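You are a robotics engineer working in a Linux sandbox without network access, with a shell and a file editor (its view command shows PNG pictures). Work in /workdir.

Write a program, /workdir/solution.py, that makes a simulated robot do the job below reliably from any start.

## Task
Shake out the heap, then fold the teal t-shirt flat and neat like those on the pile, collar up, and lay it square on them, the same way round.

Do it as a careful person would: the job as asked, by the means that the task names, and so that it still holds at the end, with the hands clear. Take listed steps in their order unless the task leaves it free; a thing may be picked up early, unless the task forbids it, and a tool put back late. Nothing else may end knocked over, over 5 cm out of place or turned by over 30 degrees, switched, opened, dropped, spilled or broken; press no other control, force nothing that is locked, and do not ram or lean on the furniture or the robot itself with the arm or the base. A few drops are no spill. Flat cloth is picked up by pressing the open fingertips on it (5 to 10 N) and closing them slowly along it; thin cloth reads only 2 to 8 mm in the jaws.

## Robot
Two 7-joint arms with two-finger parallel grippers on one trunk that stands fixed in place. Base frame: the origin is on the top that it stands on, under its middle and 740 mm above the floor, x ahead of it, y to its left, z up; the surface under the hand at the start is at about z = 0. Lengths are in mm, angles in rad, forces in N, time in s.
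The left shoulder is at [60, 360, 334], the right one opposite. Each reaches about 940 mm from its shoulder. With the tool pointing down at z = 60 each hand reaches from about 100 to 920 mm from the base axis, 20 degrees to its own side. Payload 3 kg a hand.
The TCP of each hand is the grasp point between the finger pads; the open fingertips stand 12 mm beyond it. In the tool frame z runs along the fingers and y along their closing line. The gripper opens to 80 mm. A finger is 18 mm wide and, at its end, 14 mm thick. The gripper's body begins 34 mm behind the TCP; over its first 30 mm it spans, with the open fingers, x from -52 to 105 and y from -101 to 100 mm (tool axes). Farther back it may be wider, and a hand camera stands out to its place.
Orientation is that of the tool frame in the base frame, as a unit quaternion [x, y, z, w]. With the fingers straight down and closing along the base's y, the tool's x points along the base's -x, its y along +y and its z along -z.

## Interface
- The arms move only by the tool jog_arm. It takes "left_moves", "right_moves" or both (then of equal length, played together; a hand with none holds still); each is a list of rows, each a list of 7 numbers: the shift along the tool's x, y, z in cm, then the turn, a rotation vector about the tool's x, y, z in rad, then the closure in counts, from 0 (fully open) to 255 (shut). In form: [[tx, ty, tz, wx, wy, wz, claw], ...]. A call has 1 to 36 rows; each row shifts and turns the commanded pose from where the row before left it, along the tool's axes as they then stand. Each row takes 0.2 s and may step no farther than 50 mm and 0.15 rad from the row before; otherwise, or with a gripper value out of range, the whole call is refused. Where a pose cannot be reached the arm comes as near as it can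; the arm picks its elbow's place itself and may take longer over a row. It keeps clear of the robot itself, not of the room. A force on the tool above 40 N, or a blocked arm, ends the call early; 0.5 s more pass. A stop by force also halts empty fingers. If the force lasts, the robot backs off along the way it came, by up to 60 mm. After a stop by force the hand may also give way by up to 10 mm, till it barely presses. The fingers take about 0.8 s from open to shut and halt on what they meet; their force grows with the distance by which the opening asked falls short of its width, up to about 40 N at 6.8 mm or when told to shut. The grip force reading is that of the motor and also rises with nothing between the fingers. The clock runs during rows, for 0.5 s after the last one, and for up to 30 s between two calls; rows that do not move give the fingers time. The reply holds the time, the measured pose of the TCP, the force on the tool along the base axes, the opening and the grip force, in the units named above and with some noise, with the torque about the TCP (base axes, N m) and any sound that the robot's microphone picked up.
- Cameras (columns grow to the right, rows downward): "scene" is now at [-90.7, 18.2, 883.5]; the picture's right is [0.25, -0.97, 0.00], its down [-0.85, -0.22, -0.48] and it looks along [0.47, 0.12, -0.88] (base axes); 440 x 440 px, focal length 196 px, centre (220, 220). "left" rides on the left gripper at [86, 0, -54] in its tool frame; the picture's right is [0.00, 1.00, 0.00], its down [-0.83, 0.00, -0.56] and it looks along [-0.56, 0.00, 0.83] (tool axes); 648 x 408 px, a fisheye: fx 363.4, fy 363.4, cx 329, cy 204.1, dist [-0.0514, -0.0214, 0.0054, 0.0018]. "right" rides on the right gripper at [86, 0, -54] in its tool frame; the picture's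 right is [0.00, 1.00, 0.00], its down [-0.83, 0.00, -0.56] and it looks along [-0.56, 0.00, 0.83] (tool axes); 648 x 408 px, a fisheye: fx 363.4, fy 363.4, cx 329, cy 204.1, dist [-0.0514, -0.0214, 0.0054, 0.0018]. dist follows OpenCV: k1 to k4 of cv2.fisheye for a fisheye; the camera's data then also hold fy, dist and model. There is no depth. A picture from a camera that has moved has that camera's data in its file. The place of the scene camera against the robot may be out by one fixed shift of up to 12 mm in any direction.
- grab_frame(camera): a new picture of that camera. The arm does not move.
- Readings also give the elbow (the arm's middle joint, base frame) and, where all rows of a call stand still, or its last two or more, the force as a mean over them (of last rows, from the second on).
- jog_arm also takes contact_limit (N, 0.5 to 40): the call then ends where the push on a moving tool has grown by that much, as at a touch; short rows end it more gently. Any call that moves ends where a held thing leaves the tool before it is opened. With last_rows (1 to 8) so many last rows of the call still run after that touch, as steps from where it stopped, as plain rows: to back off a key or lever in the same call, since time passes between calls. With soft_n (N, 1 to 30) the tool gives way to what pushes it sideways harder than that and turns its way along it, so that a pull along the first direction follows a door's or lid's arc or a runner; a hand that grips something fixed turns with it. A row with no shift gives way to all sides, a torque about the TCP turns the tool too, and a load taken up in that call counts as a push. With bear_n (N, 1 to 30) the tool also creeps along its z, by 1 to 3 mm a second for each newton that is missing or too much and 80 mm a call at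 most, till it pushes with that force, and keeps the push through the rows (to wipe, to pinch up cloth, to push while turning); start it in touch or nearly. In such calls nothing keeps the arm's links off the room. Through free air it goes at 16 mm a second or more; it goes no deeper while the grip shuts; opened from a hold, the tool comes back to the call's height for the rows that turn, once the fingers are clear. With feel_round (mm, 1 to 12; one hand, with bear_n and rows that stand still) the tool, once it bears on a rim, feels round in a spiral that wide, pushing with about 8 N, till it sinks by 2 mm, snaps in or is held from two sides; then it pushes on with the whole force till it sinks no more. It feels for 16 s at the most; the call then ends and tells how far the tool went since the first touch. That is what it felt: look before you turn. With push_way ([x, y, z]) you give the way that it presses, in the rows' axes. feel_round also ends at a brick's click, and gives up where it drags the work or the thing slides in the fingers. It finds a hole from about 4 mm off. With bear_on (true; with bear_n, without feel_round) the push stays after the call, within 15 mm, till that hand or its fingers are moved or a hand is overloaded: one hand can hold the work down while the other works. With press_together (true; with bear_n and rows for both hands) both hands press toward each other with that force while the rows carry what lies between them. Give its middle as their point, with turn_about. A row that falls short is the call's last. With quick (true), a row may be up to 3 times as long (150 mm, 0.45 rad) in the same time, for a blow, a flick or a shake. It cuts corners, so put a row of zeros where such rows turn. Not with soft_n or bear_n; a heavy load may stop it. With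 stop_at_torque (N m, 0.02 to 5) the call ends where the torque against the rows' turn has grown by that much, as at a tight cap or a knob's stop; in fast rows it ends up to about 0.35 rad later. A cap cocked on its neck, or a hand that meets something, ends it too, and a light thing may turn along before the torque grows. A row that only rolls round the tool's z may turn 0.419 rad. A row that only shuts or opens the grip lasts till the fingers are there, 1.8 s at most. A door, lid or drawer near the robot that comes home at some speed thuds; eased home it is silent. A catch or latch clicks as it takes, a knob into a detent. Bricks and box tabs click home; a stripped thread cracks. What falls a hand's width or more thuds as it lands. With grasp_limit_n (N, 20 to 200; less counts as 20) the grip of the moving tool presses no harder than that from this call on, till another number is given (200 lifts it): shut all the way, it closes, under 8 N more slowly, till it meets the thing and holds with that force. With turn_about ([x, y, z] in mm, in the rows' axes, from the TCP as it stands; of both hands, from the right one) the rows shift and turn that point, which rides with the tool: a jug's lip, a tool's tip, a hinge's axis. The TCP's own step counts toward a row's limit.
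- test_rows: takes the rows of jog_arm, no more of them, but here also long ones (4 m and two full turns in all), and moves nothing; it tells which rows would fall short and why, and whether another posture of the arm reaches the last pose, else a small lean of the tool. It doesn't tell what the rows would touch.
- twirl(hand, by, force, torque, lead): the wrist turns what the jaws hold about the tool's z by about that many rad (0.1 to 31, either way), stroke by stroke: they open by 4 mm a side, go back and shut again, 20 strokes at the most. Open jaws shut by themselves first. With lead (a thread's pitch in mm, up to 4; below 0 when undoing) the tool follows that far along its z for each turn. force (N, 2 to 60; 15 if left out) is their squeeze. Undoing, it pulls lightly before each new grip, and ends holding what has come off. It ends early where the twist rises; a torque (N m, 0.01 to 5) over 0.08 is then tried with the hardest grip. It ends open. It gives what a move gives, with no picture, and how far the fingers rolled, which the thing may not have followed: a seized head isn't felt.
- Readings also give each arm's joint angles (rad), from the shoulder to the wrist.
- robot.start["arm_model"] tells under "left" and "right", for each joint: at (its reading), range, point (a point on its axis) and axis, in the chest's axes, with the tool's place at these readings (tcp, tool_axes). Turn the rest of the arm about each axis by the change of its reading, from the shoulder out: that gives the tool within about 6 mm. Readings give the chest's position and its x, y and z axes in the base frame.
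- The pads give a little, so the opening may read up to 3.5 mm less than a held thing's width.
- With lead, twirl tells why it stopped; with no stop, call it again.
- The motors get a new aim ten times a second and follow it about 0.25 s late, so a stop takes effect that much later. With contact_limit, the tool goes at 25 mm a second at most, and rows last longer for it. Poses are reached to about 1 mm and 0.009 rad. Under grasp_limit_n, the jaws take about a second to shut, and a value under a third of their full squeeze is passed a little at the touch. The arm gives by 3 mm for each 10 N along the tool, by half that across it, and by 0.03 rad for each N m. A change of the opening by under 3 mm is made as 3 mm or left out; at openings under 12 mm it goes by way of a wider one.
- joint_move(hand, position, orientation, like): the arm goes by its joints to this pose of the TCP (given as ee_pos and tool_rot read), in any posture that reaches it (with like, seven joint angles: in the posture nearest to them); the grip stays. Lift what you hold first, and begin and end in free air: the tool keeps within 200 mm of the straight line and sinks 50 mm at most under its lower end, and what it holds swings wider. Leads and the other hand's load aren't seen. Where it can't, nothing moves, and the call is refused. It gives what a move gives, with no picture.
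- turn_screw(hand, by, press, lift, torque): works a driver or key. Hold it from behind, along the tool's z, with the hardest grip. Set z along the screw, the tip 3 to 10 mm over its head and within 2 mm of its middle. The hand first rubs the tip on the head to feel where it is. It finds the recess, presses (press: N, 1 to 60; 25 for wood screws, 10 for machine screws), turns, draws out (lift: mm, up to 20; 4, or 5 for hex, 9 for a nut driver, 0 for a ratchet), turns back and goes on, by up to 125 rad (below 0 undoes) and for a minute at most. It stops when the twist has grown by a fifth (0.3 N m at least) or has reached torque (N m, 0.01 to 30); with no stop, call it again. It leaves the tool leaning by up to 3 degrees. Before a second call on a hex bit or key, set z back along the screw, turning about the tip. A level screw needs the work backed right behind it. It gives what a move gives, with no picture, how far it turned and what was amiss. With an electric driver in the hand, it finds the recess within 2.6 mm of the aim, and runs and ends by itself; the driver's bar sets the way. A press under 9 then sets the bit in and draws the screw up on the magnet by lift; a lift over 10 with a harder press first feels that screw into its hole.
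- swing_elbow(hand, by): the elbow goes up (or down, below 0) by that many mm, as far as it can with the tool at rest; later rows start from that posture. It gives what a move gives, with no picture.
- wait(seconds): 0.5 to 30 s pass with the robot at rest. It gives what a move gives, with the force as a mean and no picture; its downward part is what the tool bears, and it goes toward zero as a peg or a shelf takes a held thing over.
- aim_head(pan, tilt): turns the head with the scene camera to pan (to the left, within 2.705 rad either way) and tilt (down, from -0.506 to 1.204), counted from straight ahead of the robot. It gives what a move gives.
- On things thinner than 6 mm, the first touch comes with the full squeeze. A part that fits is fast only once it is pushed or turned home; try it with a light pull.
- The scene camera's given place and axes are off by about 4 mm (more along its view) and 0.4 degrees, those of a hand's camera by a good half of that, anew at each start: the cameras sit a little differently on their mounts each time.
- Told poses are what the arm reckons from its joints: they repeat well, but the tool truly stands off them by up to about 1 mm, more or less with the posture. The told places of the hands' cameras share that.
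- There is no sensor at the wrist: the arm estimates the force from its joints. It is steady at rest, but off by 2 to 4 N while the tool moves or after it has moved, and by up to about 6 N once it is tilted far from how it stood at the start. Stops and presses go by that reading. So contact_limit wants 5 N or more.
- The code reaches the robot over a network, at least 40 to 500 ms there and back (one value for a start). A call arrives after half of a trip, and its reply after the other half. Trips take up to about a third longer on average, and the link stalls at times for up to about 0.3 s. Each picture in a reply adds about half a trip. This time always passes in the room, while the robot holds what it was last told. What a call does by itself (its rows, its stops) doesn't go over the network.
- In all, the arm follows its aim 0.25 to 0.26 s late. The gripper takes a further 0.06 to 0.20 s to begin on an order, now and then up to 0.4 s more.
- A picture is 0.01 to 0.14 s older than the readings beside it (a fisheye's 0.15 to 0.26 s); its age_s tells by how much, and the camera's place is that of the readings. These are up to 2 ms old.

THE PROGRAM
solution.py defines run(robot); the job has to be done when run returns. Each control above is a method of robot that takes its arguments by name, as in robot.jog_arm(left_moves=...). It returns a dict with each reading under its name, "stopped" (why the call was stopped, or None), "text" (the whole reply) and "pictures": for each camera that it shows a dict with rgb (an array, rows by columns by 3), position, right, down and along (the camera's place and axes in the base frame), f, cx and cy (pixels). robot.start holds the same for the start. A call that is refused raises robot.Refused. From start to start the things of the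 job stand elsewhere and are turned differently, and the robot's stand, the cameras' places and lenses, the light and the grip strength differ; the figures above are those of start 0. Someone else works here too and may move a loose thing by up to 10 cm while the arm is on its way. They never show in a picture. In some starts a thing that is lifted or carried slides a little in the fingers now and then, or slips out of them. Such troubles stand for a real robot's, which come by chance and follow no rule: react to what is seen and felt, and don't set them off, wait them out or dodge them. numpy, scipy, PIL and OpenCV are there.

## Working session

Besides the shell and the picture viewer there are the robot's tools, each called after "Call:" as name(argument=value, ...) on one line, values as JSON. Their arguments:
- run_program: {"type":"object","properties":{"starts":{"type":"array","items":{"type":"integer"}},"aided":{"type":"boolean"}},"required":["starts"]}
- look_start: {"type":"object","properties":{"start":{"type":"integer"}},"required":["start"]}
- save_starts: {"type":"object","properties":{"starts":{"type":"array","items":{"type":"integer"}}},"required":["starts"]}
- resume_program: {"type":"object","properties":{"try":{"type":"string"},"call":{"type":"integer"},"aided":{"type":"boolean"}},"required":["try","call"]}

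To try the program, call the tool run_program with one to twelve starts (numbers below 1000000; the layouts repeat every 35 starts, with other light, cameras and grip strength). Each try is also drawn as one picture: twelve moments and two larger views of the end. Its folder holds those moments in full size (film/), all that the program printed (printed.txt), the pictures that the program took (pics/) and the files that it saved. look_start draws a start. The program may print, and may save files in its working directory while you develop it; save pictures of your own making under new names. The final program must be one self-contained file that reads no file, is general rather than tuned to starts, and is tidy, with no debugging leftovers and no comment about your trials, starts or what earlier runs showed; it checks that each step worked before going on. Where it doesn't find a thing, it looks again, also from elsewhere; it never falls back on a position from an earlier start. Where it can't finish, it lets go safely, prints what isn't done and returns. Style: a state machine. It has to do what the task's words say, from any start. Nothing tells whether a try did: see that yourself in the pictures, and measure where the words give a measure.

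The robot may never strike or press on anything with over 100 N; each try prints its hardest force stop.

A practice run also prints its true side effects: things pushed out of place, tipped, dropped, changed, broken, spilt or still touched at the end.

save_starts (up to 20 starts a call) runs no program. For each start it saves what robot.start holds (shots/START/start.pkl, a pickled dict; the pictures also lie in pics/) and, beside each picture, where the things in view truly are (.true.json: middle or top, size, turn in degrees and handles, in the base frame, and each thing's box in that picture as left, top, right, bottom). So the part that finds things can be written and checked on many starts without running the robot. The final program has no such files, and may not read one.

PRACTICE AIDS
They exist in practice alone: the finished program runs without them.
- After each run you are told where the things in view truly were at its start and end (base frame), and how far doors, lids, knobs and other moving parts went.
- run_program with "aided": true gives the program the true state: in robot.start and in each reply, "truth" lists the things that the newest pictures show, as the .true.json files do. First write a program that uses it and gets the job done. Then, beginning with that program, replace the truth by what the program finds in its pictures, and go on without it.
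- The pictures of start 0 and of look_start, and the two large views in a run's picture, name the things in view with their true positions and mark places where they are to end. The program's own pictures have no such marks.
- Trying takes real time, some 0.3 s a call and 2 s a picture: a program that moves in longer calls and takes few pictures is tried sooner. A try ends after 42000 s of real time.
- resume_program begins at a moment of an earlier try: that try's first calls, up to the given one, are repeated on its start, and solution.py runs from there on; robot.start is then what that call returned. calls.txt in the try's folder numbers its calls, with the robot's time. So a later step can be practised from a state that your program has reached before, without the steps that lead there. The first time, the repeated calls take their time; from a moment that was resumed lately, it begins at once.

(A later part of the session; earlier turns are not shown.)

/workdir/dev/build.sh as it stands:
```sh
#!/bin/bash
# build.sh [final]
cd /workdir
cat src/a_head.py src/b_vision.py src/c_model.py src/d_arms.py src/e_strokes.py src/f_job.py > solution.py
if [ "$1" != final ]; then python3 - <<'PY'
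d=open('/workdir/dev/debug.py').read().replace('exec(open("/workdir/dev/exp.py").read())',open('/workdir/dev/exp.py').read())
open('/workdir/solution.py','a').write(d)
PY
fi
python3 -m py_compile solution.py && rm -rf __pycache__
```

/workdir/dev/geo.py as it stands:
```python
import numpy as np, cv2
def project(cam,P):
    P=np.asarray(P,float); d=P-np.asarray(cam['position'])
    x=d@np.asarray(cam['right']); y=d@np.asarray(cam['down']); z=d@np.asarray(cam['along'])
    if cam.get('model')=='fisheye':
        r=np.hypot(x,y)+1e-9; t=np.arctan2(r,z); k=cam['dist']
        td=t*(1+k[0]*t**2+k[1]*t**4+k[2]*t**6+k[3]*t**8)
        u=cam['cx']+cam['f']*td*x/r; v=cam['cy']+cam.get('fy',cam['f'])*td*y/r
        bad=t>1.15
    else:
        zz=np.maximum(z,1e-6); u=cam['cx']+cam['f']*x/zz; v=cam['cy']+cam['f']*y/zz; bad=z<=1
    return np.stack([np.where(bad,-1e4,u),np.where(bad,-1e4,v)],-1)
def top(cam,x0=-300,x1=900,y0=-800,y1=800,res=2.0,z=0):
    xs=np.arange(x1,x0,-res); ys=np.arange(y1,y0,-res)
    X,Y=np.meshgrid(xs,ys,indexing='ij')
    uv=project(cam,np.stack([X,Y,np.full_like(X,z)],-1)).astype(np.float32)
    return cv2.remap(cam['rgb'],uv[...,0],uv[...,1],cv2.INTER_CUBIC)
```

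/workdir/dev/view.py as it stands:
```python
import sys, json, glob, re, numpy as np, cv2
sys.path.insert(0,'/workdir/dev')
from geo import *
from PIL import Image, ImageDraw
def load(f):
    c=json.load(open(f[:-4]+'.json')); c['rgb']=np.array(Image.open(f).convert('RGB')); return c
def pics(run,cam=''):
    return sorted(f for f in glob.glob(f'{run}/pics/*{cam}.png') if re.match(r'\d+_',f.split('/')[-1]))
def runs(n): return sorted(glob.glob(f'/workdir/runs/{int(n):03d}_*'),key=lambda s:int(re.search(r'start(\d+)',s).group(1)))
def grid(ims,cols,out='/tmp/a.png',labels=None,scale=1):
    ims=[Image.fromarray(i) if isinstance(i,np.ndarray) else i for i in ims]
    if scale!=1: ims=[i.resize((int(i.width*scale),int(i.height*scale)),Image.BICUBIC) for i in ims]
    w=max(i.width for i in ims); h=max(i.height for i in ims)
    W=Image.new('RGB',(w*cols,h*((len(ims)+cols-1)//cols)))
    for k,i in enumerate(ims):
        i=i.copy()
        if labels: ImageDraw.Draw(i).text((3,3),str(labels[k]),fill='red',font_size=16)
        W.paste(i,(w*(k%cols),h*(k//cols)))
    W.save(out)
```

```bash
cd /workdir && sed -n 1,330p src/f_job.py
```

```text
# ---------------------------------------------------------------- the job
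# Outlines of one half of the shirt: (along, across, how far that point has to lie inside the table's edge).

LINE_OUTLINE = [(10, 0, 20), (50, 90, 20), (180, 90, 0), (320, 60, 0)]
SPREAD_OUTLINE = [(0, 0, 35), (0, 160, 35), (150, 160, 0), (300, 215, -20), (330, 100, -20), (330, 0, -20)]
FLAT_OUTLINE = [(0, 0, 10), (0, 160, 15), (125, 160, -10), (ARMPIT, 195, -15), (*CUFF, -10), (380, 160, -30),
                (BODY_LENGTH, 50, -30), (BODY_LENGTH, 0, -30)]


class Job:
    def __init__(self, robot):
        self.robot = robot
        self.arms = Arms(robot, self.above_pile)
        self.pile = None          # frame: its middle, pointing from the collar to the fold
        self.pile_print = None    # the middle of the print, in that frame
        self.home = None          # where the pile belongs, while its board is slid aside
        self.aside = 0            # how far the board is still to be slid to make room
        self.table = self.room = None
        self.places = None        # frames where the shirt can be folded, and their scores
        self.where = None         # about where the shirt is
        self.cloth = None         # the last look at it
        self.spread_at = None     # the frame at which it has just been spread
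        self.frame = None         # its frame, once it lies flat
        self.folded = []          # the sides that are folded in
        self.packet = None        # frame and width of the folded shirt
        self.tip_way = 0.0        # the way in which the tip pointed that one hand holds
        self.counts = collections.Counter()
        self.shunned = []         # pinches after which something went wrong
        self.last_check = self.survey
        self.missing, self.trouble = "the shirt is not folded", "none"

    # ------------------------------------------------------------ looking

    def above_pile(self, points):
        """How far points of a hand are clear of the table and the pile, counted double."""
        if self.pile is None:
            return 2 * points[..., 2]
        return 2 * np.maximum(beside(self.pile, PILE_SIZE, points), points[..., 2] - PILE_TOP + 4)

    def room_at(self, points):
        return self.table.sample(self.room, points)

    def photograph(self, centre, height):
        """A picture from above a place, by a hand that holds nothing."""
        arms, options = self.arms, []
        free = [hand for hand in HANDS if not arms.holds(hand)]
        for hand, yaw, lower, aside in itertools.product(free, (0, 0.4, -0.4), (0, 60, 120), (0, 80, 160)):
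            pose = np.array([centre[0] + 25, centre[1] + aside * SIDE[hand], height - lower, yaw, 0.45, 0])
            pose[:3] -= CAMERA_MOUNT @ tool_axes(pose)
            other = OTHER[hand]
            balls, slack = arm_shape(hand, pose, self.above_pile)
            others, _ = arm_shape(other, PARKED[other] if other in free else arms.pose[other], self.above_pile)
            cost = 10 * abs(yaw) + (lower + aside) / 8 + norm(pose[:3] - arms.pose[hand][:3]) / 200
            options.append((min(slack, clearance(balls, others), ENOUGH) - cost, hand, pose))
        _, hand, pose = max(options, key=lambda option: option[0])
        arms.travel({h: pose if h == hand else PARKED[h] for h in free}, claw=0)
        if len(free) == 2:
            arms.straighten(free)
        return self.robot.grab_frame(camera=hand)["pictures"][hand]

    def overview(self):
        """The whole table in the scene camera, with the arms out of the way."""
        self.arms.travel(PARKED, claw=0)
        self.robot.aim_head(pan=0.0, tilt=0.95)
        return [self.robot.grab_frame(camera="scene")["pictures"]["scene"]]

    def shirt_in(self, cameras, centre, reach, step=2.0):
        """The largest piece of teal that is not the pile, or None."""
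        plan = Plan(cameras, centre, reach, 5.0, step)
        corners = box(self.pile, *np.add(PILE_SIZE, 24))
        hidden = [corners]
        for camera in cameras:
            eye = np.asarray(camera["position"])
            hidden.append(eye[:2] + (corners - eye[:2]) * (eye[2] - 5) / (eye[2] - PILE_TOP))
        pile = plan.inside(cv2.convexHull(np.vstack(hidden).astype(np.float32))[:, 0])
        blobs = plan.blobs(plan.teal & ~pile & (self.room_at(plan.points) > -150), 2500)
        return Cloth(plan, blobs[0]) if blobs else None

    def look(self, height=600, whole=True):
        """Look at the shirt; again from elsewhere if it is not, or not wholly, in the picture."""
        cameras, centre = [], self.where
        for _ in range(3):
            cameras.append(self.photograph(centre, height))
            cloth = self.shirt_in(cameras, self.where, 430)
            if cloth is None:
                if not whole:
                    break
                afar = self.shirt_in(self.overview(), (400, 0), 800, 5.0)
                if afar is None:
                    break
                cameras, centre, self.where = [], afar.middle, afar.middle
                continue
            cut = cloth.mask & cloth.plan.grown(~cloth.plan.seen, 6)
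            if not whole or not cut.any():
                break
            centre = (cloth.middle + cloth.plan.points[cut].mean(0)) / 2
        if cloth is None:
            raise Trouble("the shirt is not to be seen")
        self.cloth, self.where = cloth, (cloth.outline.min(0) + cloth.outline.max(0)) / 2
        return cloth

    def look_at_pile(self, near, top):
        """The outline of the pile nearest to a place and the middle of the print on it, or None."""
        camera = self.photograph(near, 450)
        plan = Plan([camera], near, 300, top - 12, 1.5)
        blobs = [plan.hull(blob) for blob in plan.blobs(plan.teal, 12000)]
        blob = min(blobs, key=lambda blob: norm(plan.points[blob].mean(0) - near), default=None)
        if blob is None or plan.area(plan.print_on(blob)) < 1500:
            return None
        return plan.outline(blob), plan.points[plan.print_on(blob)].mean(0)

    def find_pile(self, near):
        """Measure the pile, if it is about there and nothing lies on it; tell whether it was."""
        for _ in range(2):
            sight = self.look_at_pile(near, PILE_TOP)
            if sight is None:
                return False
            outline, gears = sight
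            near = outline.mean(0)
            frame, *size = fit_box(outline, bearing(gears - near))
            if abs(np.subtract(size, PILE_SIZE)).max() < 15:
                self.pile, self.pile_print = frame, to_frame(frame, gears)
                return True
        return False

    # ------------------------------------------------------------ choosing places and hands

    def fit(self, frames, outline):
        """About 0 for frames at which an outline lies well on the table and clear of the pile, else less."""
        outline = np.r_[outline, np.add(outline[1:], outline[:-1]) / 2]
        along, across, margin = np.r_[outline, outline * (1, -1, 1)].T
        points = to_world(frames[:, None], along, across)
        room = np.minimum(self.room_at(points) - margin, beside(self.pile, PILE_SIZE, points) - 35)
        return (np.minimum(room.min(-1), 0) + 0.8 * np.minimum(room - 30, 0).mean(-1)
                - 0.03 * norm(points.mean(1) - (420, 0)))

    def choose(self, paths, bonus=0, least=-15, **options):
        """The best candidate among strokes, as its number and the poses of the hands that take part."""
        scores, poses = best_hold(paths, self.above_pile, shunned=self.shunned, **options)
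        best = np.argmax(scores + bonus)
        if scores[best] < least:
            raise OutOfReach("the arms cannot reach")
        return best, {hand: way[best] for hand, way in poses.items() if not np.isnan(way[best]).any()}

    def shift_needed(self, packet=None):
        """How far to its right the pile has to be slid for both hands to lay the shirt on it."""
        shifts = np.r_[0, np.arange(40, 360, 20)]
        piles = slid(self.pile, -shifts)
        paths = [path[:, 6:] for path in carry_strokes(piles, piles)]
        scores, _ = best_hold(paths, lambda points: 2 * points[..., 2], hands=HANDS)
        if packet is not None:
            gaps = np.minimum.accumulate([beside(board_under(pile), BOARD_SIZE, packet).min() for pile in piles])
            scores[1:][gaps[1:] < 8] = -np.inf
        return shifts[np.argmax(np.minimum(scores, 18) - 0.04 * shifts - 6 * (shifts > 0))]

    def folding_slack(self, frames):
        """How well the arms reach every fold of a shirt that lies flat at these frames."""
        length, width = PACKET_SIZE
        fold = BODY_LENGTH - length
        pile = slid(self.pile, -self.shift_needed())
        carry = carry_strokes(np.c_[to_world(frames, fold, 0), frames[:, 2]], pile)
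        packet = to_world(frames[:, None], np.linspace(fold, BODY_LENGTH, 5).repeat(2), np.tile((0.5, -0.5), 5) * width)
        scores = [np.minimum(2 * beside(board_under(pile), BOARD_SIZE, packet).min(-1) - 40, ENOUGH),
                  best_hold([path[:, 1:8] for path in carry], self.above_pile, hands=HANDS)[0],
                  best_hold([half_stroke(frames, 0, fold)], self.above_pile)[0]]
        for sign in (1, -1):
            scores.append(best_hold(side_strokes(frames, sign, (14, 146), (330, 205)), self.above_pile, side_turns(sign))[0])
        return np.min(scores, 0) + 0.05 * (np.sum(scores, 0) - len(scores) * ENOUGH)

    def hem_slack(self, frames):
        """How well the arms can lay a shirt out by its hem at these frames."""
        stops = ((BODY_LENGTH + 20, 480), (230, 230), (14, 22))
        paths = [stroke(*[(to_world(frames, along, across), height, frames[:, 2]) for along, height in stops])
                 for across in (146, -146)]
        return best_hold(paths, self.above_pile)[0]

    def find_places(self):
        """Where the shirt can be laid flat so that every fold is in reach."""
        frames, scores = search(lambda frames: self.fit(frames, FLAT_OUTLINE),
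                                lambda frames: np.minimum(self.hem_slack(frames), self.folding_slack(frames)),
                                self.pile[2] + np.radians(np.arange(-90, 91, 10)))
        good = scores > scores[0] - 12
        self.places = frames[good], scores[good]
        return scores[0]

    def room_wanted(self):
        """How far to its left the board should be slid first, where the table is too tight for folding."""
        pile, shift = self.pile, 0
        score = self.find_places()
        for farther in range(10, 210, 10):
            aside = slid(pile, farther)
            if self.room_at(box(aside, *PILE_SIZE)).min() < -15 or best_push(aside, -farther, HANDS)[0] < -15:
                break
            shift = farther
        if score > -8 or shift < 40:
            return 0
        places, self.pile = self.places, slid(pile, shift)
        gain = self.find_places() - score
        self.places, self.pile = places, pile
        return shift if gain > 8 else 0

    def hem_corner(self, sign, inset):
        """Where to pinch the hem's corner on one side, in the shirt's frame."""
        local = to_frame(self.frame, self.cloth.outline)
        local = local[local[:, 0] < 120]
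        return local[np.argmax(sign * local[:, 1] - local[:, 0])] + (inset, -14 * sign)

    def edges(self, sign, along):
        return self.cloth.side(self.frame, sign, along)

    def too_wide(self, sign):
        """By how much a folded side lies too far out, at places along the part that will be on top."""
        along = np.arange(170, 370, 10)
        return self.edges(sign, along) - np.polyval(FOLDED_SIDE, along)

    # ------------------------------------------------------------ moves that several states share

    def lay(self, stops, hanging, step=46.0):
        """Lift the cloth by the first way points until it hangs still, lay it out and let go."""
        self.arms.move(part(stops, 0, hanging), step=step, rest=3)
        self.arms.check_hold(stops)
        self.arms.move(part(stops, hanging, -2), step=step)
        self.arms.check_hold(stops)
        self.arms.let_go(part(stops, -2))

    def flip(self, stops, opening, release=28):
        self.arms.pinch(stops, opening)
        self.arms.move(part(stops, 2, -2), step=32.0)
        self.arms.check_hold(stops)
        self.arms.let_go(part(stops, -2), release)

    def slide_board(self, distance):
        """Push the pile's board to its left (below 0: right) with a free hand."""
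        arms = self.arms
        free = [hand for hand in HANDS if not arms.holds(hand)]
        score, hand, poses = best_push(self.pile, distance, free)
        if score < -40:
            raise OutOfReach("the pile's board is out of reach")
        arms.travel({h: poses[0] if h == hand else PARKED[h] for h in free}, claw=0)
        arms.move({hand: poses[1:2]}, step=30.0)
        arms.move({hand: poses[2:3]}, step=6.0)
        if self.home is None:
            self.home = self.pile
        arms.move({hand: poses[3:4]}, step=12.0, rest=1)
        self.pile = slid(self.pile, distance)
        arms.move({hand: poses[4:]}, step=25.0)

    def hold_high(self, hand, place):
        """Let the shirt hang free from one hand, as near above a place as the arm likes."""
        held = self.arms.pose[hand]
        places = place + np.array(list(itertools.product((0, 60, -60), repeat=2)))
        closing = held[3] + np.pi / 2 + bearing(places - SHOULDER[hand][:2]) - bearing(held[:2] - SHOULDER[hand][:2])
        path = stroke((held[:2], held[2] + 200, held[3] + np.pi / 2), (held[:2], 520, held[3] + np.pi / 2), (places, 560, closing))
        self.arms.move(self.choose([path], -0.1 * norm(places - place), -60, hands=[hand], held=self.arms.pose)[1])
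        self.arms.check_hold([hand])

    # ------------------------------------------------------------ states: shaking out

    def survey(self):
        """Find the pile, the heap and the free part of the table."""
        self.table = plan = Plan(self.overview(), (400, 0), 800, 0.0, 5.0)
        blobs = [blob for blob in plan.blobs(plan.teal, 8000) if 100 < plan.points[blob].mean(0)[0] < 800][:2]
        blobs.sort(key=lambda blob: -plan.area(plan.print_on(plan.hull(blob))))
        for pile, heap in itertools.permutations(blobs, 2):
            if self.find_pile(plan.points[pile].mean(0)):
                self.where = plan.points[heap].mean(0)
                self.room = find_room(plan, heap, beside(board_under(self.pile), BOARD_SIZE, plan.points) < 5)
                self.aside = self.room_wanted()
                return self.pick_up
        raise Trouble("the heap and the pile are not both to be seen")

    def pick_up(self):
        """Pinch the tip that sticks out farthest."""
        self.last_check = self.pick_up
        cloth = self.look()
        reach = norm(cloth.outline - cloth.middle) + np.minimum(self.room_at(cloth.outline), 0)
        hand = "right" if self.pile[1] > 0 else "left"
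        for _ in range(4):
            tip, way = cloth.tip(reach)
            grip = (tip - 22 * way)[None]
            path = stroke((grip, 170, bearing(way)), (grip, PRESS, bearing(way)), (grip, 330, bearing(way)))
            for hands in ([hand], [OTHER[hand]]):
                with contextlib.suppress(OutOfReach):
                    self.arms.pinch(self.choose([path], least=0, turns=[(0, 0.5, -0.5)], hands=hands)[1], 40)
                    self.tip_way = bearing(way)
                    return self.make_room if self.aside else self.shake
            reach[norm(cloth.outline - tip) < 60] = -np.inf
        raise OutOfReach("no tip of the shirt is in reach")

    def make_room(self):
        """Hold the shirt up with one hand and slide the pile's board out of the way with the other."""
        arms = self.arms
        hand = next(hand for hand in HANDS if arms.holds(hand))
        yaw, distance, self.aside = arms.pose[hand][3], self.aside, 0
        self.hold_high(hand, to_world(self.pile, 0, -460))
        self.tip_way += arms.pose[hand][3] - yaw
        self.slide_board(distance)
        self.find_pile(self.pile[:2])
        self.find_places()
        return self.shake

    def shake(self):
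        """Shake the shirt out from one hand and draw it along the table, so that its far tip shows."""
        arms = self.arms
        self.counts["regrips"] = 0
        hand = next(hand for hand in HANDS if arms.holds(hand))
        held = arms.pose[hand]
        closing = self.tip_way + wrap(held[3] + np.pi / 2 - self.tip_way, np.pi)

        def draw(frames):
            along = closing + wrap(frames[:, 2] + np.pi - closing)
            return stroke((held[:2], max(held[2], 250), closing), (frames[:, :2], 610, along), (frames[:, :2], 480, along),
                          (to_world(frames, 200, 0), 305, along), (to_world(frames, 400, 0), 130, along))

        def arms_for(frames):
            line = draw(frames)
            tip = stroke(*[(to_world(frames, 60, across), PRESS, frames[:, 2]) for across in (0, -80, 0, 80, 0)])
            drawn = best_hold([line], self.above_pile, hands=[hand], held=arms.pose)[0]
            met = best_hold([line[:, [-1] * 5], tip], self.above_pile, [[0], (0, 0.6, -0.6)], [hand, OTHER[hand]])[0]
            return np.minimum(drawn, met) - 8 * abs(wrap(frames[:, 2] - SIDE[hand] * np.pi / 2))

        self.last_check = self.pick_up
        frames, _ = search(lambda frames: self.fit(frames, LINE_OUTLINE), arms_for,
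                           SIDE[hand] * np.pi / 2 + np.radians(np.arange(-60, 61, 15)))
        way = self.choose([draw(frames[:1])], hands=[hand], held=arms.pose)[1][hand]
        arms.travel({OTHER[hand]: PARKED[OTHER[hand]]}, claw=0)
        arms.move({hand: [way[0], raised(way[1], -70)]})
        with contextlib.suppress(FellShort):
```

```bash
cd /workdir && sed -n 330,630p src/f_job.py; cat dev/debug.py
```

```text
        with contextlib.suppress(FellShort):
            arms.play({hand: raised(way[1], np.array([0, -70, 0, -70, 0, -70, -70, -70]))}, quick=True)
        arms.check_hold([hand])
        arms.move({hand: way[2:]})
        self.where = to_world(frames[0], 100, 0)
        return self.take_far_tip

    def take_far_tip(self):
        """Pinch the tip farthest from the holding hand, on its slimmer side: a sleeve rather than the hem."""
        arms = self.arms
        holder = next(hand for hand in HANDS if arms.holds(hand))
        hand, held = OTHER[holder], arms.pose[holder]
        cloth = self.look(430, whole=False)
        line = np.r_[held[:2], bearing(cloth.middle - held[:2])]
        along, across = to_frame(line, cloth.outline).T
        line[:2], _ = cloth.tip(along - 0.3 * abs(across))
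        sign = min((1, -1), key=lambda sign: cloth.side(line, sign, (-60, -75, -90)).sum())
        grip = to_world(line, -20, sign * np.clip(cloth.side(line, sign, [-20]) - 12, 0, 25))
        path = stroke((grip, CLEAR, line[2]), (grip, PRESS + 2, line[2]))
        kept = stroke(*[(held[None, :2], held[2], held[3] + np.pi / 2)] * 2)
        _, stops = self.choose([kept, path], turns=[[0], (0, 0.6, -0.6)], hands=[holder, hand])
        arms.pinch({hand: stops[hand]}, 40)
        return self.spread

    def spread(self):
        """Stretch the shirt between both hands and lay it down."""
        arms = self.arms
        grips = [arms.pose[hand][:2] for hand in HANDS]
        closing = [arms.pose[hand][3] + np.pi / 2 for hand in HANDS]
        wanted = self.places[0][0, 2] + np.pi
        span = min(1.2 * norm(arms.pose["left"][:3] - arms.pose["right"][:3]), CUFF_SPAN) / 2

        def strokes(frames):
            return [path[:, 2:] for path in lay_strokes(frames, grips, closing, 380, (-27, 320, span), (310, 35, span - 5))]

        def arms_for(frames):
            corners = [stroke((to_world(frames, 14, across), PRESS, frames[:, 2])) for across in (-146, 146)]
            return np.minimum(best_hold(strokes(frames), self.above_pile, hands=HANDS, held=arms.pose)[0],
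                              best_hold(corners, self.above_pile, hem_turns(), HANDS)[0]) - 15 * abs(wrap(frames[:, 2] - wanted))

        frames, _ = search(lambda frames: self.fit(frames, SPREAD_OUTLINE), arms_for, wanted + np.radians(np.arange(-60, 61, 10)))
        self.last_check, self.where, self.counts["turnovers"] = self.assess, to_world(frames[0], 170, 0), 0
        self.lay(self.choose(strokes(frames[:1]), hands=HANDS, held=arms.pose)[1], 4)
        self.spread_at = frames[0]
        return self.assess

    def assess(self):
        """See how far the shirt lies open, and go on from there."""
        self.last_check, self.folded, self.counts["tucks"] = self.assess, [], 0
        cloth = self.look()
        frame, misfit = cloth.find_hem()
        if misfit > 8 or self.counts["turnovers"] > 6:
            return self.regrip if self.spread_at is not None and self.counts["regrips"] < 2 else self.pick_up
        self.frame = cloth.squared(frame, {1: OPEN_SIDE, -1: OPEN_SIDE})
        collar = cloth.collar(self.frame)[:, 0]
        shoulders = cloth.end(self.frame, 1, (-130, -90, 90, 130)) - collar.max() + (47, 27, 27, 47)
        short = max(BODY_LENGTH - 25 - collar.min(), np.ptp(collar), -shoulders.min())
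        if cloth.print_shows or misfit > 6 or short > 16 + 2 * self.counts["turnovers"]:
            return self.turn_over
        if self.folding_slack(self.frame[None]) < min(-15, self.places[1][0] - 20) - 4 * self.counts["turnovers"]:
            return self.turn_over
        self.spread_at = None
        return self.fold_side

    def regrip(self):
        """The two grips were not both sleeves: pair the tip that hung lowest with the one that belongs to it."""
        cloth = self.cloth
        along, across = to_frame(self.spread_at, cloth.outline).T
        self.spread_at = None
        self.counts["regrips"] += 1
        lowest = cloth.tip(-along)
        ends = [cloth.tip(sign * across + 0.7 * along) for sign in (1, -1)]
        if along.min() > 135:
            return self.pick_up
        if not cloth.is_cuff(lowest[0]):
            other = min(ends, key=lambda end: abs(norm(end[0] - lowest[0]) - 0.88 * BODY_WIDTH))
            middle, line = (lowest[0] + other[0]) / 2, bearing(lowest[0] - other[0])
            self.frame = np.r_[middle, line + np.pi / 2 * np.sign(wrap(bearing(cloth.middle - middle) - line))]
            return self.turn_over
        other = max(ends, key=lambda end: norm(end[0] - lowest[0]))
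        paths = [stroke(*(((tip - 18 * way)[None], height, bearing(way)) for height in (CLEAR, PRESS))) for tip, way in (lowest, other)]
        try:
            _, stops = self.choose(paths, least=0, turns=[(0, 0.6, -0.6)] * 2)
        except OutOfReach:
            return self.pick_up
        self.arms.pinch(stops, 40)
        return self.spread

    def turn_over(self):
        """Hang the shirt from its hem and lay it out on its other face: chest down at a place for folding."""
        self.spread_at = None
        grips = [to_world(self.frame, *self.hem_corner(sign, 4)) for sign in (1, -1)]
        chest_up = self.cloth.print_shows or not self.counts["turnovers"]
        frames, scores = self.places
        reachable = best_hold(turn_over_strokes(frames, grips, self.frame[2]), self.above_pile, hem_turns())[0] > -15
        if chest_up and reachable.any():
            frames, scores = frames[reachable], scores[reachable]
        else:
            wanted = frames[0, 2] + (0 if chest_up else np.pi)

            def arms_for(frames):
                slack = best_hold(turn_over_strokes(frames, grips, self.frame[2]), self.above_pile, hem_turns())[0]
                return np.minimum(slack, 25) - 25 * abs(wrap(frames[:, 2] - wanted))

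            frames, scores = search(lambda frames: self.fit(frames, FLAT_OUTLINE), arms_for,
                                    self.frame[2] + np.radians(np.arange(80, 281, 10)))
            frames, scores = frames[:1], scores[:1]
        try:
            best, stops = self.choose(turn_over_strokes(frames, grips, self.frame[2]), 2 * scores, turns=hem_turns())
        except OutOfReach:
            return self.pick_up
        self.arms.pinch(stops, 30)
        self.counts["turnovers"] += 1
        self.where = to_world(frames[best], BODY_LENGTH / 2, 0)
        self.lay(part(stops, 2), 4)
        return self.assess

    # ------------------------------------------------------------ states: folding

    def fold_side(self):
        """Fold one side of the body in, with its sleeve."""
        frame = self.frame
        sign = -self.folded[0] if self.folded else 1 if to_frame(frame, self.pile[:2])[1] > 0 else -1
        local = to_frame(frame, self.cloth.outline) * (1, sign)
        sleeve = local[local[:, 1] > local[:, 1].max() - 22].mean(0) - (0, 8)
        wider = np.clip(-0.6 * np.median(self.too_wide(-sign)), -10, 10) if self.folded else 0
        strokes = side_strokes(frame[None], sign, self.hem_corner(sign, 14) * (1, sign), sleeve, wider, 10)
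        self.flip(self.choose(strokes, turns=side_turns(sign))[1], 36)
        self.folded.append(sign)
        return self.check_sides

    def check_sides(self):
        """See that the folded sides are straight and that no sleeve sticks out."""
        self.last_check = self.check_sides
        cloth = self.look()
        sides = {-self.folded[0]: OPEN_SIDE} if len(self.folded) == 1 else dict.fromkeys((1, -1), FOLDED_SIDE)
        self.frame = cloth.squared(self.frame, sides)
        errors = [self.too_wide(sign) for sign in self.folded]
        if np.percentile(np.abs([*errors, sum(errors)]), 75, axis=1).max() > 20:
            return self.assess
        if cloth.collar(self.frame)[:, 0].min() < BODY_LENGTH - 55:
            return self.assess
        if self.stray() is not None:
            return self.tuck if self.counts["tucks"] < 4 else self.assess
        return self.fold_half if len(self.folded) == 2 else self.fold_side

    def stray(self):
        """The point of a sleeve that sticks out past a folded side, or None."""
        along = np.arange(200, 370, 4)
        for sign in self.folded:
            edges = self.edges(sign, along)
            if edges.max() > np.median(self.edges(sign, np.arange(120, 230, 10))) + 17:
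                return along[edges > edges.max() - 3].mean(), sign * edges.max()
        return None

    def tuck(self):
        """Turn a stray sleeve in."""
        self.counts["tucks"] += 1
        along, across = self.stray()
        path = flip_stroke(self.frame[None], (along, across - 7 * np.sign(across)), (along, 25 * np.sign(across)), 0, 48, 8)
        path[:, 1, 2] += 4
        self.flip(self.choose([path], turns=[(0, 0.4, -0.4)])[1], 30)
        return self.check_sides

    def fold_half(self):
        """Fold the hem up to the shoulders."""
        cloth, frame = self.cloth, self.frame
        crease = cloth.collar(frame)[:, 0].max() - PACKET_SIZE[0]
        path = half_stroke(frame[None], cloth.end(frame, -1, (-30, 0, 30)).mean(), crease, 14)
        path[:, 1, 2] += 3
        self.flip(self.choose([path])[1], TUNE["half_gap"], TUNE["half_gap"])
        self.where, self.counts["pushes"] = to_world(frame, crease + PACKET_SIZE[0] / 2, 0), 0
        return self.check_packet

    def check_packet(self):
        """Measure the pile anew, and see that the folded shirt is of its size."""
        self.last_check = self.check_packet
        if not self.find_pile(self.pile[:2]):
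            raise Trouble("the pile is not to be seen")
        cloth = self.look(450)
        frame, *size = fit_box(cloth.outline, self.frame[2])
        if abs(np.subtract(size, PILE_SIZE)).max() > 25:
            return self.pick_up
        self.frame = frame
        fold = np.median(cloth.end(frame, -1, np.arange(-70, 71, 10)))
        left, right = (np.median(self.edges(sign, fold + np.arange(20, 50, 5))) for sign in (1, -1))
        self.packet = np.r_[to_world(frame, fold, (left - right) / 2), frame[2]], left + right
        self.missing = "the folded shirt is not on the pile"
        return self.bring_pile if self.counts["pushes"] < 2 and self.shift_needed(cloth.outline) else self.carry

    # ------------------------------------------------------------ states: onto the pile

    def bring_pile(self):
        """Slide the pile's board nearer, so that both hands reach over it."""
        self.counts["pushes"] += 1
        self.slide_board(-self.shift_needed(self.cloth.outline))
        return self.check_packet

    def carry(self):
        """Lift the folded shirt by the corners of its fold and lay it on the pile, chest up."""
        frame, width = self.packet
        _, stops = self.choose(carry_strokes(frame[None], self.pile[None], width), least=-30, hands=HANDS)
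        self.arms.pinch(stops, 60)
        self.last_check = self.check_pile
        self.lay(part(stops, 2), 5, 30.0)
        self.counts["carries"] += 1
        return self.check_pile

    def fault_on_pile(self):
        """What is wrong with the shirt on the pile, or None."""
        sight = self.look_at_pile(self.pile[:2], PILE_TOP + 33)
        if sight is None:
            return "the shirt does not lie chest up on the pile"
        outline, gears = (to_frame(self.pile, points) for points in sight)
        if (abs(outline).max(0) > np.divide(PILE_SIZE, 2) + 19).any():
            return "the shirt sticks out over the pile's edge"
        if abs(gears - self.pile_print).max() > 25:
            return "the shirt does not lie square on the pile"
        return None

    def check_pile(self):
        """See that the shirt has left the table and lies square on the pile, with nothing sticking out."""
        self.last_check = self.check_pile
        self.missing = self.fault_on_pile()
        if self.missing and self.counts["carries"] < 3:
            return self.take_off
        return self.return_pile

    def take_off(self):
        """Take the shirt off the pile and drop it on the table, to begin anew."""
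        grip = to_world(self.pile, 40, 0)[None]
        path = stroke((grip, PILE_TOP + CLEAR, self.pile[2]), (grip, PILE_TOP + 42, self.pile[2]))
        _, stops = self.choose([path], turns=[(0, np.pi / 2)])
        self.arms.pinch(stops, 50)
        (hand,) = stops
        self.hold_high(hand, to_world(self.places[0][0], 200, 0))
        self.where, self.missing = self.arms.pose[hand][:2], "the shirt is not folded"
        self.last_check = self.pick_up
        self.arms.release([hand])
        return self.pick_up

    def return_pile(self):
        """Slide the board back to where it was, and take the hands away."""
        self.last_check = self.return_pile
        if self.home is not None:
            self.slide_board(to_frame(self.pile, self.home[:2])[1])
            self.home = None
        self.arms.travel(PARKED, claw=0)
        return None

    # ------------------------------------------------------------ states: when something goes wrong

    def recover(self):
        """Keep one hand's hold if the cloth hangs from it; else open the hands, lift them clear and look again."""
        arms = self.arms
        self.counts["troubles"] += 1
        self.shunned.append(arms.last_pinch)
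        arms.last_pinch = {}
        holder = next((hand for hand in HANDS if arms.holds(hand) and arms.pose[hand][2] > 200), None)
        if holder and self.counts["troubles"] % 3:
            arms.release([OTHER[holder]])
            self.tip_way = arms.pose[holder][3] + np.pi / 2
            return self.shake
        arms.release(HANDS)
        for hand in HANDS:
            arms.go_upright(hand, PARKED[hand])
        if self.last_check in (self.assess, self.check_sides, self.check_packet) and not self.counts["troubles"] % 3:
            return self.pick_up
        return self.last_check

    def give_up(self):
        self.last_check = self.give_up
        self.arms.release(HANDS)
        return self.return_pile

    def work(self, state, most_steps, most_troubles):
        """Run the states from this one on; tell whether they came to their end."""
        self.counts["troubles"] = 0
        for _ in range(most_steps):
            try:
                state = state()
            except (Trouble, self.robot.Refused) as trouble:
                state, self.trouble = self.recover, str(trouble)
            if state is None or self.counts["troubles"] > most_troubles:
                break
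        return state is None


def run(robot):
    job = Job(robot)
    if not job.work(job.survey, MOST_STEPS, MOST_TROUBLES):
        job.work(job.give_up, 8, 2)
    if job.missing:
        print(f"Not done: {job.missing}. Last trouble: {job.trouble}.")
    if job.home is not None:
        print("Not done: the pile's board is not back in its place.")


# ================= development only
import os, time, traceback, json, pickle
LOG = open("log.txt", "w", buffering=1)
np.set_printoptions(precision=2, suppress=True, linewidth=200)
def log(*a): print(*a, file=LOG)
START = int(os.environ.get("START") or os.getcwd().split("start")[-1].split("_")[0])
class Spy:
    def __init__(s, r): s.r = r; s.start = r.start; s.Refused = r.Refused; s.n = 0
    def __getattr__(s, name):
        f = getattr(s.r, name)
        def g(**kw):
            t = time.time(); r = f(**kw); s.n += 1
            if name == "jog_arm":
                hs = [h for h in HANDS if h + "_moves" in kw]
                extra = {k: r[k] for k in r if k not in s.start and "joints allow" not in k and k != "truth" and "mean force" not in k}
                log("   %d jog" % s.n, len(kw[hs[0] + "_moves"]), "real %.0f" % (time.time() - t), "t", r["time"], r["stopped"] or "",
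                    *[(h[0], np.round(r[h + "_ee_pos"]).astype(int).tolist(), r[h + "_width"], np.round(r[h + "_force"]).astype(int).tolist(), "q", np.round(r[h + "_joint angles"], 1).tolist()) for h in hs], {k: v for k, v in extra.items() if "stop" not in k} or "")
            else:
                log("   %d" % s.n, name, kw if name != "test_rows" else r["text"][:600], *[{k: v for k, v in t.items() if k in ("own_corners", "top_z", "corners", "neck")} for t in r.get("truth", []) if t["name"] == "teal t-shirt" and name == "grab_frame" and kw["camera"] != "scene"])
                for t in r.get("truth", []):
                    if t["name"].startswith("folded") and t["centre"][2] > 30 and name == "grab_frame": log("   truepile", t["centre"][:2], t["yaw"])
                if name == "swing_elbow": log("   elbow", r[kw["hand"] + "_elbow"], r[kw["hand"] + "_joint angles"], r["stopped"])
            return r
        return g
_best_hold = best_hold
def best_hold(paths, *a, **k):
    r = _best_hold(paths, *a, **k)
    if len(paths[0]) <= 3: log("   hold", r[0], {h: p[np.argmax(r[0])][min(1, p.shape[1] - 1)] for h, p in r[1].items() if not np.isnan(p[np.argmax(r[0])]).any()})
    return r
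_search = search
def search(*a):
    t = time.process_time(); r = _search(*a); log("   search", r[0][0], r[1][0].round(1), "cpu %.1f" % (time.process_time() - t)); return r
_choose = Job.choose
def choose(s, paths, *a, **k):
    r = _choose(s, paths, *a, **k)
    if len(paths[0]) > 3: log("   chose", s.places[0][r[0]], s.places[1][r[0]].round(1), {h: p[1] for h, p in r[1].items()})
    return r
Job.choose = choose
def setup(job): return job.survey
def stop(job, state, history): return False
exec(open("/workdir/dev/exp.py").read())
def run(robot):
    job = Job(Spy(robot)); history = []
    state = setup(job); t0 = time.time()
    for _ in range(MOST_STEPS):
        log("STATE", state.__name__, "call", job.robot.n, "t", job.arms.reading["time"], "real %.0f" % (time.time() - t0)); history.append(state.__name__)
        try:
            pickle.dump({k: v for k, v in job.__dict__.items() if k not in ("robot", "arms", "cloth", "last_check", "table", "room")}, open("job_%03d.pkl" % job.robot.n, "wb"))
            state = state()
        except (Trouble, robot.Refused) as trouble:
            log("TROUBLE", trouble); state = job.recover; history.append("!" + str(trouble)[:40])
        except Exception:
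            log(traceback.format_exc()); history.append("CRASH"); break
        log("   pile", job.pile, "frame", job.frame, job.packet and np.round(job.packet[1:]))
        if state is None or stop(job, state, history): break
    print(" ".join(h for h in history if h not in ("assess", "check_sides", "check_packet", "take_far_tip", "shake", "survey", "check_pile", "recover")))
```

```bash
cd /workdir && dev/build.sh && timeout 500 python3 dev/mock.py 0 4 1 26 2>&1 | tail -20
```

```text
0: pick_up spread turn_over fold_side fold_side fold_half bring_pile carry return_pile
4: pick_up spread turn_over fold_side fold_side fold_half carry return_pile
1: pick_up make_room spread turn_over fold_side fold_side fold_half bring_pile carry return_pile
26: pick_up spread turn_over fold_side fold_side fold_half carry return_pile
```

Call:
run_program(starts=[0,3,4,5,7,9,10,12,1,21,26,30], aided=true)

```text
start 0: the program ran to its end; ended at 332 s after 117 calls; force stops 4, the hardest at 55 N; side effects: none; picture: runs/014_start0/film.png
truly, at the start (base frame, mm): teal t-shirt middle [414.0, 112.0, 32.0], its own corners (two of the hem, then the upper outer ends) [[488.0, 140.0, 1.0], [422.0, 111.0, 1.0], [337.0, 191.0, 1.0], [489.0, 55.0, 1.0]], the middle of its top edge [327.0, 108.0, 5.0], 21% lying open; folded teal t-shirt middle [520.0, 489.0, 40.0], turned 100.0 degrees; folded teal t-shirt middle [509.0, 477.0, 19.0], turned 98.0 degrees; shirt board middle [528.0, 486.0, 5.0], turned 99.0 degrees
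truly, at the end (base frame, mm): teal t-shirt middle [424.0, 85.0, 7.0], its own corners (two of the hem, then the upper outer ends) [[515.0, 183.0, 36.0], [537.0, 285.0, 2.0], [610.0, -44.0, 9.0], [306.0, -43.0, 13.0]], the middle of its top edge [356.0, -83.0, 2.0], 65% lying open
pick_up spread turn_over fold_side fold_side fold_half pick_up !a hand fell short of its way pick_up spread

start 3: the program ran to its end; ended at 256 s after 89 calls; force stops 0; side effects: none; picture: runs/014_start3/film.png
truly, at the start (base frame, mm): teal t-shirt middle [411.0, -26.0, 32.0], its own corners (two of the hem, then the upper outer ends) [[489.0, -45.0, 1.0], [417.0, -32.0, 1.0], [392.0, 83.0, 1.0], [442.0, -116.0, 1.0]], the middle of its top edge [338.0, 20.0, 5.0], 21% lying open; folded teal t-shirt middle [458.0, 379.0, 40.0], turned 83.0 degrees; folded teal t-shirt middle [448.0, 382.0, 19.0], turned 81.0 degrees; shirt board middle [465.0, 373.0, 5.0], turned 82.0 degrees
truly, at the end (base frame, mm): teal t-shirt middle [545.0, 414.0, 65.0], its own corners (two of the hem, then the upper outer ends) [[498.0, 429.0, 52.0], [608.0, 433.0, 71.0], [521.0, 403.0, 73.0], [526.0, 421.0, 65.0]], the middle of its top edge [436.0, 449.0, 52.0], 25% lying open; folded teal t-shirt middle [459.0, 379.0, 40.0], turned 83.0 degrees; folded teal t-shirt middle [449.0, 382.0, 19.0], turned 81.0 degrees; shirt board middle [465.0, 373.0, 5.0], turned 82.0 degrees
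FAULT the shirt does not lie chest up on the pile
pick_up spread turn_over fold_side fold_side fold_half carry take_off return_pile

start 4: the program ran to its end; ended at 333 s after 109 calls; force stops 0; side effects: none; picture: runs/014_start4/film.png
truly, at the start (base frame, mm): teal t-shirt middle [438.0, -189.0, 32.0], its own corners (two of the hem, then the upper outer ends) [[516.0, -173.0, 1.0], [445.0, -191.0, 1.0], [376.0, -98.0, 1.0], [503.0, -257.0, 1.0]], the middle of its top edge [352.0, -177.0, 5.0], 21% lying open; folded teal t-shirt middle [512.0, 204.0, 40.0], turned 110.0 degrees; folded teal t-shirt middle [504.0, 194.0, 19.0], turned 107.0 degrees; shirt board middle [520.0, 202.0, 5.0], turned 108.0 degrees
truly, at the end (base frame, mm): teal t-shirt middle [429.0, -139.0, 3.0], its own corners (two of the hem, then the upper outer ends) [[656.0, -268.0, 13.0], [631.0, 27.0, 14.0], [282.0, 59.0, 12.0], [333.0, -385.0, 6.0]], the middle of its top edge [234.0, -149.0, 3.0], 96% lying open
pick_up spread regrip pick_up spread regrip spread turn_over turn_over turn_over turn_over

start 5: the program ran to its end; ended at 442 s after 133 calls; force stops 1, the hardest at 48 N; side effects: none; picture: runs/014_start5/film.png
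truly, at the start (base frame, mm): teal t-shirt middle [373.0, 26.0, 32.0], its own corners (two of the hem, then the upper outer ends) [[449.0, 3.0, 1.0], [378.0, 20.0, 1.0], [360.0, 136.0, 1.0], [398.0, -65.0, 1.0]], the middle of its top edge [302.0, 76.0, 5.0], 21% lying open; folded teal t-shirt middle [435.0, 383.0, 40.0], turned 103.0 degrees; folded teal t-shirt middle [424.0, 371.0, 19.0], turned 100.0 degrees; shirt board middle [442.0, 380.0, 5.0], turned 102.0 degrees
truly, at the end (base frame, mm): teal t-shirt middle [529.0, -112.0, 16.0], its own corners (two of the hem, then the upper outer ends) [[567.0, -158.0, 50.0], [613.0, -148.0, 54.0], [527.0, -120.0, 15.0], [532.0, -141.0, 23.0]], the middle of its top edge [603.0, -156.0, 1.0], 23% lying open; folded teal t-shirt middle [435.0, 383.0, 40.0], turned 103.0 degrees; folded teal t-shirt middle [424.0, 371.0, 19.0], turned 100.0 degrees; shirt board middle [442.0, 380.0, 5.0], turned 102.0 degrees
pick_up spread regrip pick_up spread regrip spread turn_over turn_over turn_over fold_side fold_side fold_half

start 7: the program ran to its end; ended at 341 s after 119 calls; force stops 0; side effects: none; picture: runs/014_start7/film.png
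truly, at the start (base frame, mm): teal t-shirt middle [463.0, 22.0, 32.0], its own corners (two of the hem, then the upper outer ends) [[540.0, 39.0, 1.0], [470.0, 20.0, 1.0], [398.0, 112.0, 1.0], [529.0, -45.0, 1.0]], the middle of its top edge [376.0, 31.0, 5.0], 20% lying open; folded teal t-shirt middle [508.0, 458.0, 40.0], turned 75.0 degrees; folded teal t-shirt middle [498.0, 458.0, 19.0], turned 72.0 degrees; shirt board middle [513.0, 452.0, 5.0], turned 74.0 degrees
truly, at the end (base frame, mm): teal t-shirt middle [417.0, -105.0, 10.0], its own corners (two of the hem, then the upper outer ends) [[513.0, 86.0, 11.0], [611.0, -196.0, 8.0], [502.0, -168.0, 19.0], [326.0, 61.0, 2.0]], the middle of its top edge [448.0, -82.0, 19.0], 51% lying open; folded teal t-shirt middle [498.0, 458.0, 19.0], turned 72.0 degrees; folded teal t-shirt middle [508.0, 458.0, 40.0], turned 75.0 degrees; shirt board middle [513.0, 452.0, 5.0], turned 74.0 degrees
pick_up spread turn_over fold_side fold_side fold_half pick_up !a hand fell short of its way pick_up spread regrip spread

start 9: the program ran to its end; ended at 357 s after 116 calls; force stops 0; side effects: none; picture: runs/014_start9/film.png
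truly, at the start (base frame, mm): teal t-shirt middle [397.0, -38.0, 32.0], its own corners (two of the hem, then the upper outer ends) [[476.0, -31.0, 1.0], [404.0, -42.0, 1.0], [344.0, 58.0, 1.0], [455.0, -113.0, 1.0]], the middle of its top edge [313.0, -19.0, 5.0], 20% lying open; folded teal t-shirt middle [448.0, 287.0, 40.0], turned 80.0 degrees; folded teal t-shirt middle [438.0, 289.0, 19.0], turned 78.0 degrees; shirt board middle [454.0, 281.0, 5.0], turned 79.0 degrees
truly, at the end (base frame, mm): teal t-shirt middle [394.0, -94.0, 4.0], its own corners (two of the hem, then the upper outer ends) [[543.0, -322.0, 15.0], [644.0, -42.0, 12.0], [351.0, 86.0, 1.0], [200.0, -258.0, 7.0]], the middle of its top edge [216.0, -16.0, 2.0], 95% lying open; shirt board middle [454.0, 252.0, 5.0], turned 79.0 degrees; folded teal t-shirt middle [449.0, 261.0, 40.0], turned 80.0 degrees; folded teal t-shirt middle [439.0, 261.0, 19.0], turned 77.0 degrees
pick_up spread regrip pick_up !the left hand has no cloth pick_up spread regrip spread turn_over turn_over turn_over

start 10: the program ran to its end; ended at 348 s after 117 calls; force stops 0; side effects: none; picture: runs/014_start10/film.png
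truly, at the start (base frame, mm): teal t-shirt middle [391.0, -49.0, 32.0], its own corners (two of the hem, then the upper outer ends) [[469.0, -35.0, 1.0], [398.0, -51.0, 1.0], [330.0, 43.0, 1.0], [455.0, -118.0, 1.0]], the middle of its top edge [305.0, -36.0, 5.0], 20% lying open; folded teal t-shirt middle [448.0, 275.0, 40.0], turned 83.0 degrees; folded teal t-shirt middle [438.0, 279.0, 19.0], turned 80.0 degrees; shirt board middle [454.0, 270.0, 5.0], turned 81.0 degrees
truly, at the end (base frame, mm): teal t-shirt middle [559.0, -81.0, 15.0], its own corners (two of the hem, then the upper outer ends) [[613.0, -107.0, 46.0], [637.0, -87.0, 50.0], [559.0, -79.0, 11.0], [588.0, -89.0, 15.0]], the middle of its top edge [646.0, -92.0, 2.0], 24% lying open; folded teal t-shirt middle [448.0, 275.0, 40.0], turned 83.0 degrees
pick_up spread regrip spread regrip spread turn_over turn_over turn_over fold_side fold_side fold_half

start 12: the program ran to its end; ended at 349 s after 123 calls; force stops 1, the hardest at 40 N; side effects: none; picture: runs/014_start12/film.png
truly, at the start (base frame, mm): teal t-shirt middle [419.0, 102.0, 32.0], its own corners (two of the hem, then the upper outer ends) [[498.0, 103.0, 1.0], [425.0, 98.0, 1.0], [373.0, 202.0, 1.0], [471.0, 23.0, 1.0]], the middle of its top edge [336.0, 128.0, 5.0], 21% lying open; folded teal t-shirt middle [418.0, 462.0, 40.0], turned 113.0 degrees; folded teal t-shirt middle [410.0, 455.0, 19.0], turned 111.0 degrees; shirt board middle [426.0, 461.0, 5.0], turned 112.0 degrees
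truly, at the end (base frame, mm): teal t-shirt middle [424.0, -74.0, 8.0], its own corners (two of the hem, then the upper outer ends) [[500.0, -52.0, 2.0], [344.0, 134.0, 7.0], [206.0, -76.0, 16.0], [621.0, -196.0, 1.0]], the middle of its top edge [370.0, -216.0, 2.0], 68% lying open; folded teal t-shirt middle [410.0, 455.0, 19.0], turned 111.0 degrees; folded teal t-shirt middle [418.0, 462.0, 40.0], turned 113.0 degrees; shirt board middle [426.0, 461.0, 5.0], turned 112.0 degrees
pick_up spread turn_over fold_side fold_side fold_half pick_up !a hand fell short of its way !stopped in row 2 (left hand): the force  pick_up spread regrip turn_over

start 1: the program ran to its end; ended at 342 s after 122 calls; force stops 4, the hardest at 62 N; side effects: shirt board was pushed out of place; picture: runs/014_start1/film.png
truly, at the start (base frame, mm): teal t-shirt middle [275.0, -82.0, 32.0], its own corners (two of the hem, then the upper outer ends) [[350.0, -105.0, 1.0], [280.0, -88.0, 1.0], [263.0, 28.0, 1.0], [299.0, -173.0, 1.0]], the middle of its top edge [204.0, -31.0, 5.0], 21% lying open; folded teal t-shirt middle [560.0, 90.0, 40.0], turned 44.0 degrees; folded teal t-shirt middle [552.0, 96.0, 19.0], turned 41.0 degrees; shirt board middle [561.0, 82.0, 5.0], turned 42.0 degrees
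truly, at the end (base frame, mm): teal t-shirt middle [327.0, -4.0, 10.0], its own corners (two of the hem, then the upper outer ends) [[496.0, -58.0, 21.0], [310.0, -149.0, 5.0], [345.0, -25.0, 5.0], [433.0, 208.0, 2.0]], the middle of its top edge [415.0, -40.0, 6.0], 46% lying open; folded teal t-shirt middle [673.0, 210.0, 19.0], turned 41.0 degrees; folded teal t-shirt middle [682.0, 204.0, 40.0], turned 44.0 degrees; shirt board middle [683.0, 196.0, 5.0], turned 43.0 degrees
pick_up make_room spread turn_over fold_side fold_side fold_half pick_up !a hand fell short of its way pick_up spread

start 21: the program ran to its end; ended at 419 s after 134 calls; force stops 0; side effects: shirt board was pushed out of place; picture: runs/014_start21/film.png
truly, at the start (base frame, mm): teal t-shirt middle [294.0, 10.0, 32.0], its own corners (two of the hem, then the upper outer ends) [[358.0, -37.0, 1.0], [297.0, 3.0, 1.0], [319.0, 118.0, 1.0], [288.0, -84.0, 1.0]], the middle of its top edge [244.0, 81.0, 5.0], 21% lying open; folded teal t-shirt middle [555.0, 192.0, 40.0], turned 53.0 degrees; folded teal t-shirt middle [539.0, 192.0, 19.0], turned 51.0 degrees; shirt board middle [557.0, 184.0, 5.0], turned 52.0 degrees
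truly, at the end (base frame, mm): teal t-shirt middle [540.0, -41.0, 15.0], its own corners (two of the hem, then the upper outer ends) [[574.0, -103.0, 45.0], [602.0, -75.0, 40.0], [554.0, -51.0, 7.0], [548.0, -63.0, 5.0]], the middle of its top edge [597.0, -93.0, 0.0], 24% lying open
pick_up make_room spread regrip pick_up spread regrip spread turn_over turn_over fold_side fold_side fold_half

start 26: the program ran to its end; ended at 163 s after 60 calls; force stops 0; side effects: none; picture: runs/014_start26/film.png
truly, at the start (base frame, mm): teal t-shirt middle [345.0, -20.0, 32.0], its own corners (two of the hem, then the upper outer ends) [[382.0, -90.0, 1.0], [344.0, -28.0, 1.0], [413.0, 66.0, 1.0], [298.0, -102.0, 1.0]], the middle of its top edge [330.0, 65.0, 5.0], 20% lying open; folded teal t-shirt middle [603.0, 148.0, 40.0], turned 46.0 degrees; folded teal t-shirt middle [593.0, 152.0, 19.0], turned 44.0 degrees; shirt board middle [604.0, 139.0, 5.0], turned 45.0 degrees
truly, at the end (base frame, mm): teal t-shirt middle [589.0, 180.0, 41.0], its own corners (two of the hem, then the upper outer ends) [[403.0, 68.0, 6.0], [574.0, 90.0, 70.0], [609.0, 411.0, 19.0], [656.0, 6.0, 20.0]], the middle of its top edge [722.0, 221.0, 10.0], 55% lying open
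pick_up spread regrip spread regrip turn_over pick_up !a hand fell short of its way pick_up !a hand fell short of its way pick_up !a hand fell short of its way pick_up !a hand fell short of its way

start 30: the program ran to its end; ended at 343 s after 107 calls; force stops 0; side effects: none; picture: runs/014_start30/film.png
truly, at the start (base frame, mm): teal t-shirt middle [341.0, 103.0, 32.0], its own corners (two of the hem, then the upper outer ends) [[418.0, 124.0, 1.0], [348.0, 101.0, 1.0], [273.0, 190.0, 1.0], [410.0, 39.0, 1.0]], the middle of its top edge [254.0, 109.0, 5.0], 20% lying open; folded teal t-shirt middle [395.0, 525.0, 40.0], turned 71.0 degrees; folded teal t-shirt middle [385.0, 523.0, 19.0], turned 68.0 degrees; shirt board middle [400.0, 518.0, 5.0], turned 70.0 degrees
truly, at the end (base frame, mm): teal t-shirt middle [354.0, 14.0, 6.0], its own corners (two of the hem, then the upper outer ends) [[333.0, -250.0, 21.0], [571.0, -92.0, 20.0], [477.0, 190.0, 1.0], [143.0, -8.0, 2.0]], the middle of its top edge [273.0, 192.0, 2.0], 89% lying open
pick_up spread turn_over fold_side tuck pick_up spread regrip turn_over turn_over
```

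```bash
cd /workdir && cat dev/seq.py | head -50; python3 dev/seq.py 014 0 3 7 12
```

```text
"""seq.py RUN START... : top views of each hand picture of a try, with the state it was taken in"""
import sys; sys.path.insert(0,'/workdir/dev')
from view import *
def states(run):
    out={}; st=''
    for l in open(run+'/log.txt'):
        if l.startswith('STATE'): st=l.split()[1]
        m=re.match(r"\s+(\d+) grab_frame \{'camera': '(\w+)'",l)
        if m: out[int(m.group(1))]=(st,m.group(2))
    return out
def hand_pics(run):
    st=[(k,v) for k,v in sorted(states(run).items()) if v[1]!='scene']
    fs=[f for f in pics(run) if 'scene' not in f and not f.split('/')[-1].startswith('000')]
    return [(k,v[0],f) for (k,v),f in zip(st,fs)]
if __name__=='__main__':
    ims=[];lab=[]
    for s in sys.argv[2:]:
        run=f'/workdir/runs/{int(sys.argv[1]):03d}_start{s}'
        hp=hand_pics(run)
        for i,(k,st,f) in enumerate(hp):
            if st=='survey' or (i+1<len(hp) and hp[i+1][0]==k+2 and hp[i+1][1]==st and st!='check') or k<9: continue
            c=load(f); p=c['position']; ims.append(top(c,p[0]-300,p[0]+300,p[1]-300,p[1]+300,res=2.4)); lab.append(f'{s} {k} {st}')
    grid(ims,6,labels=lab)
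```

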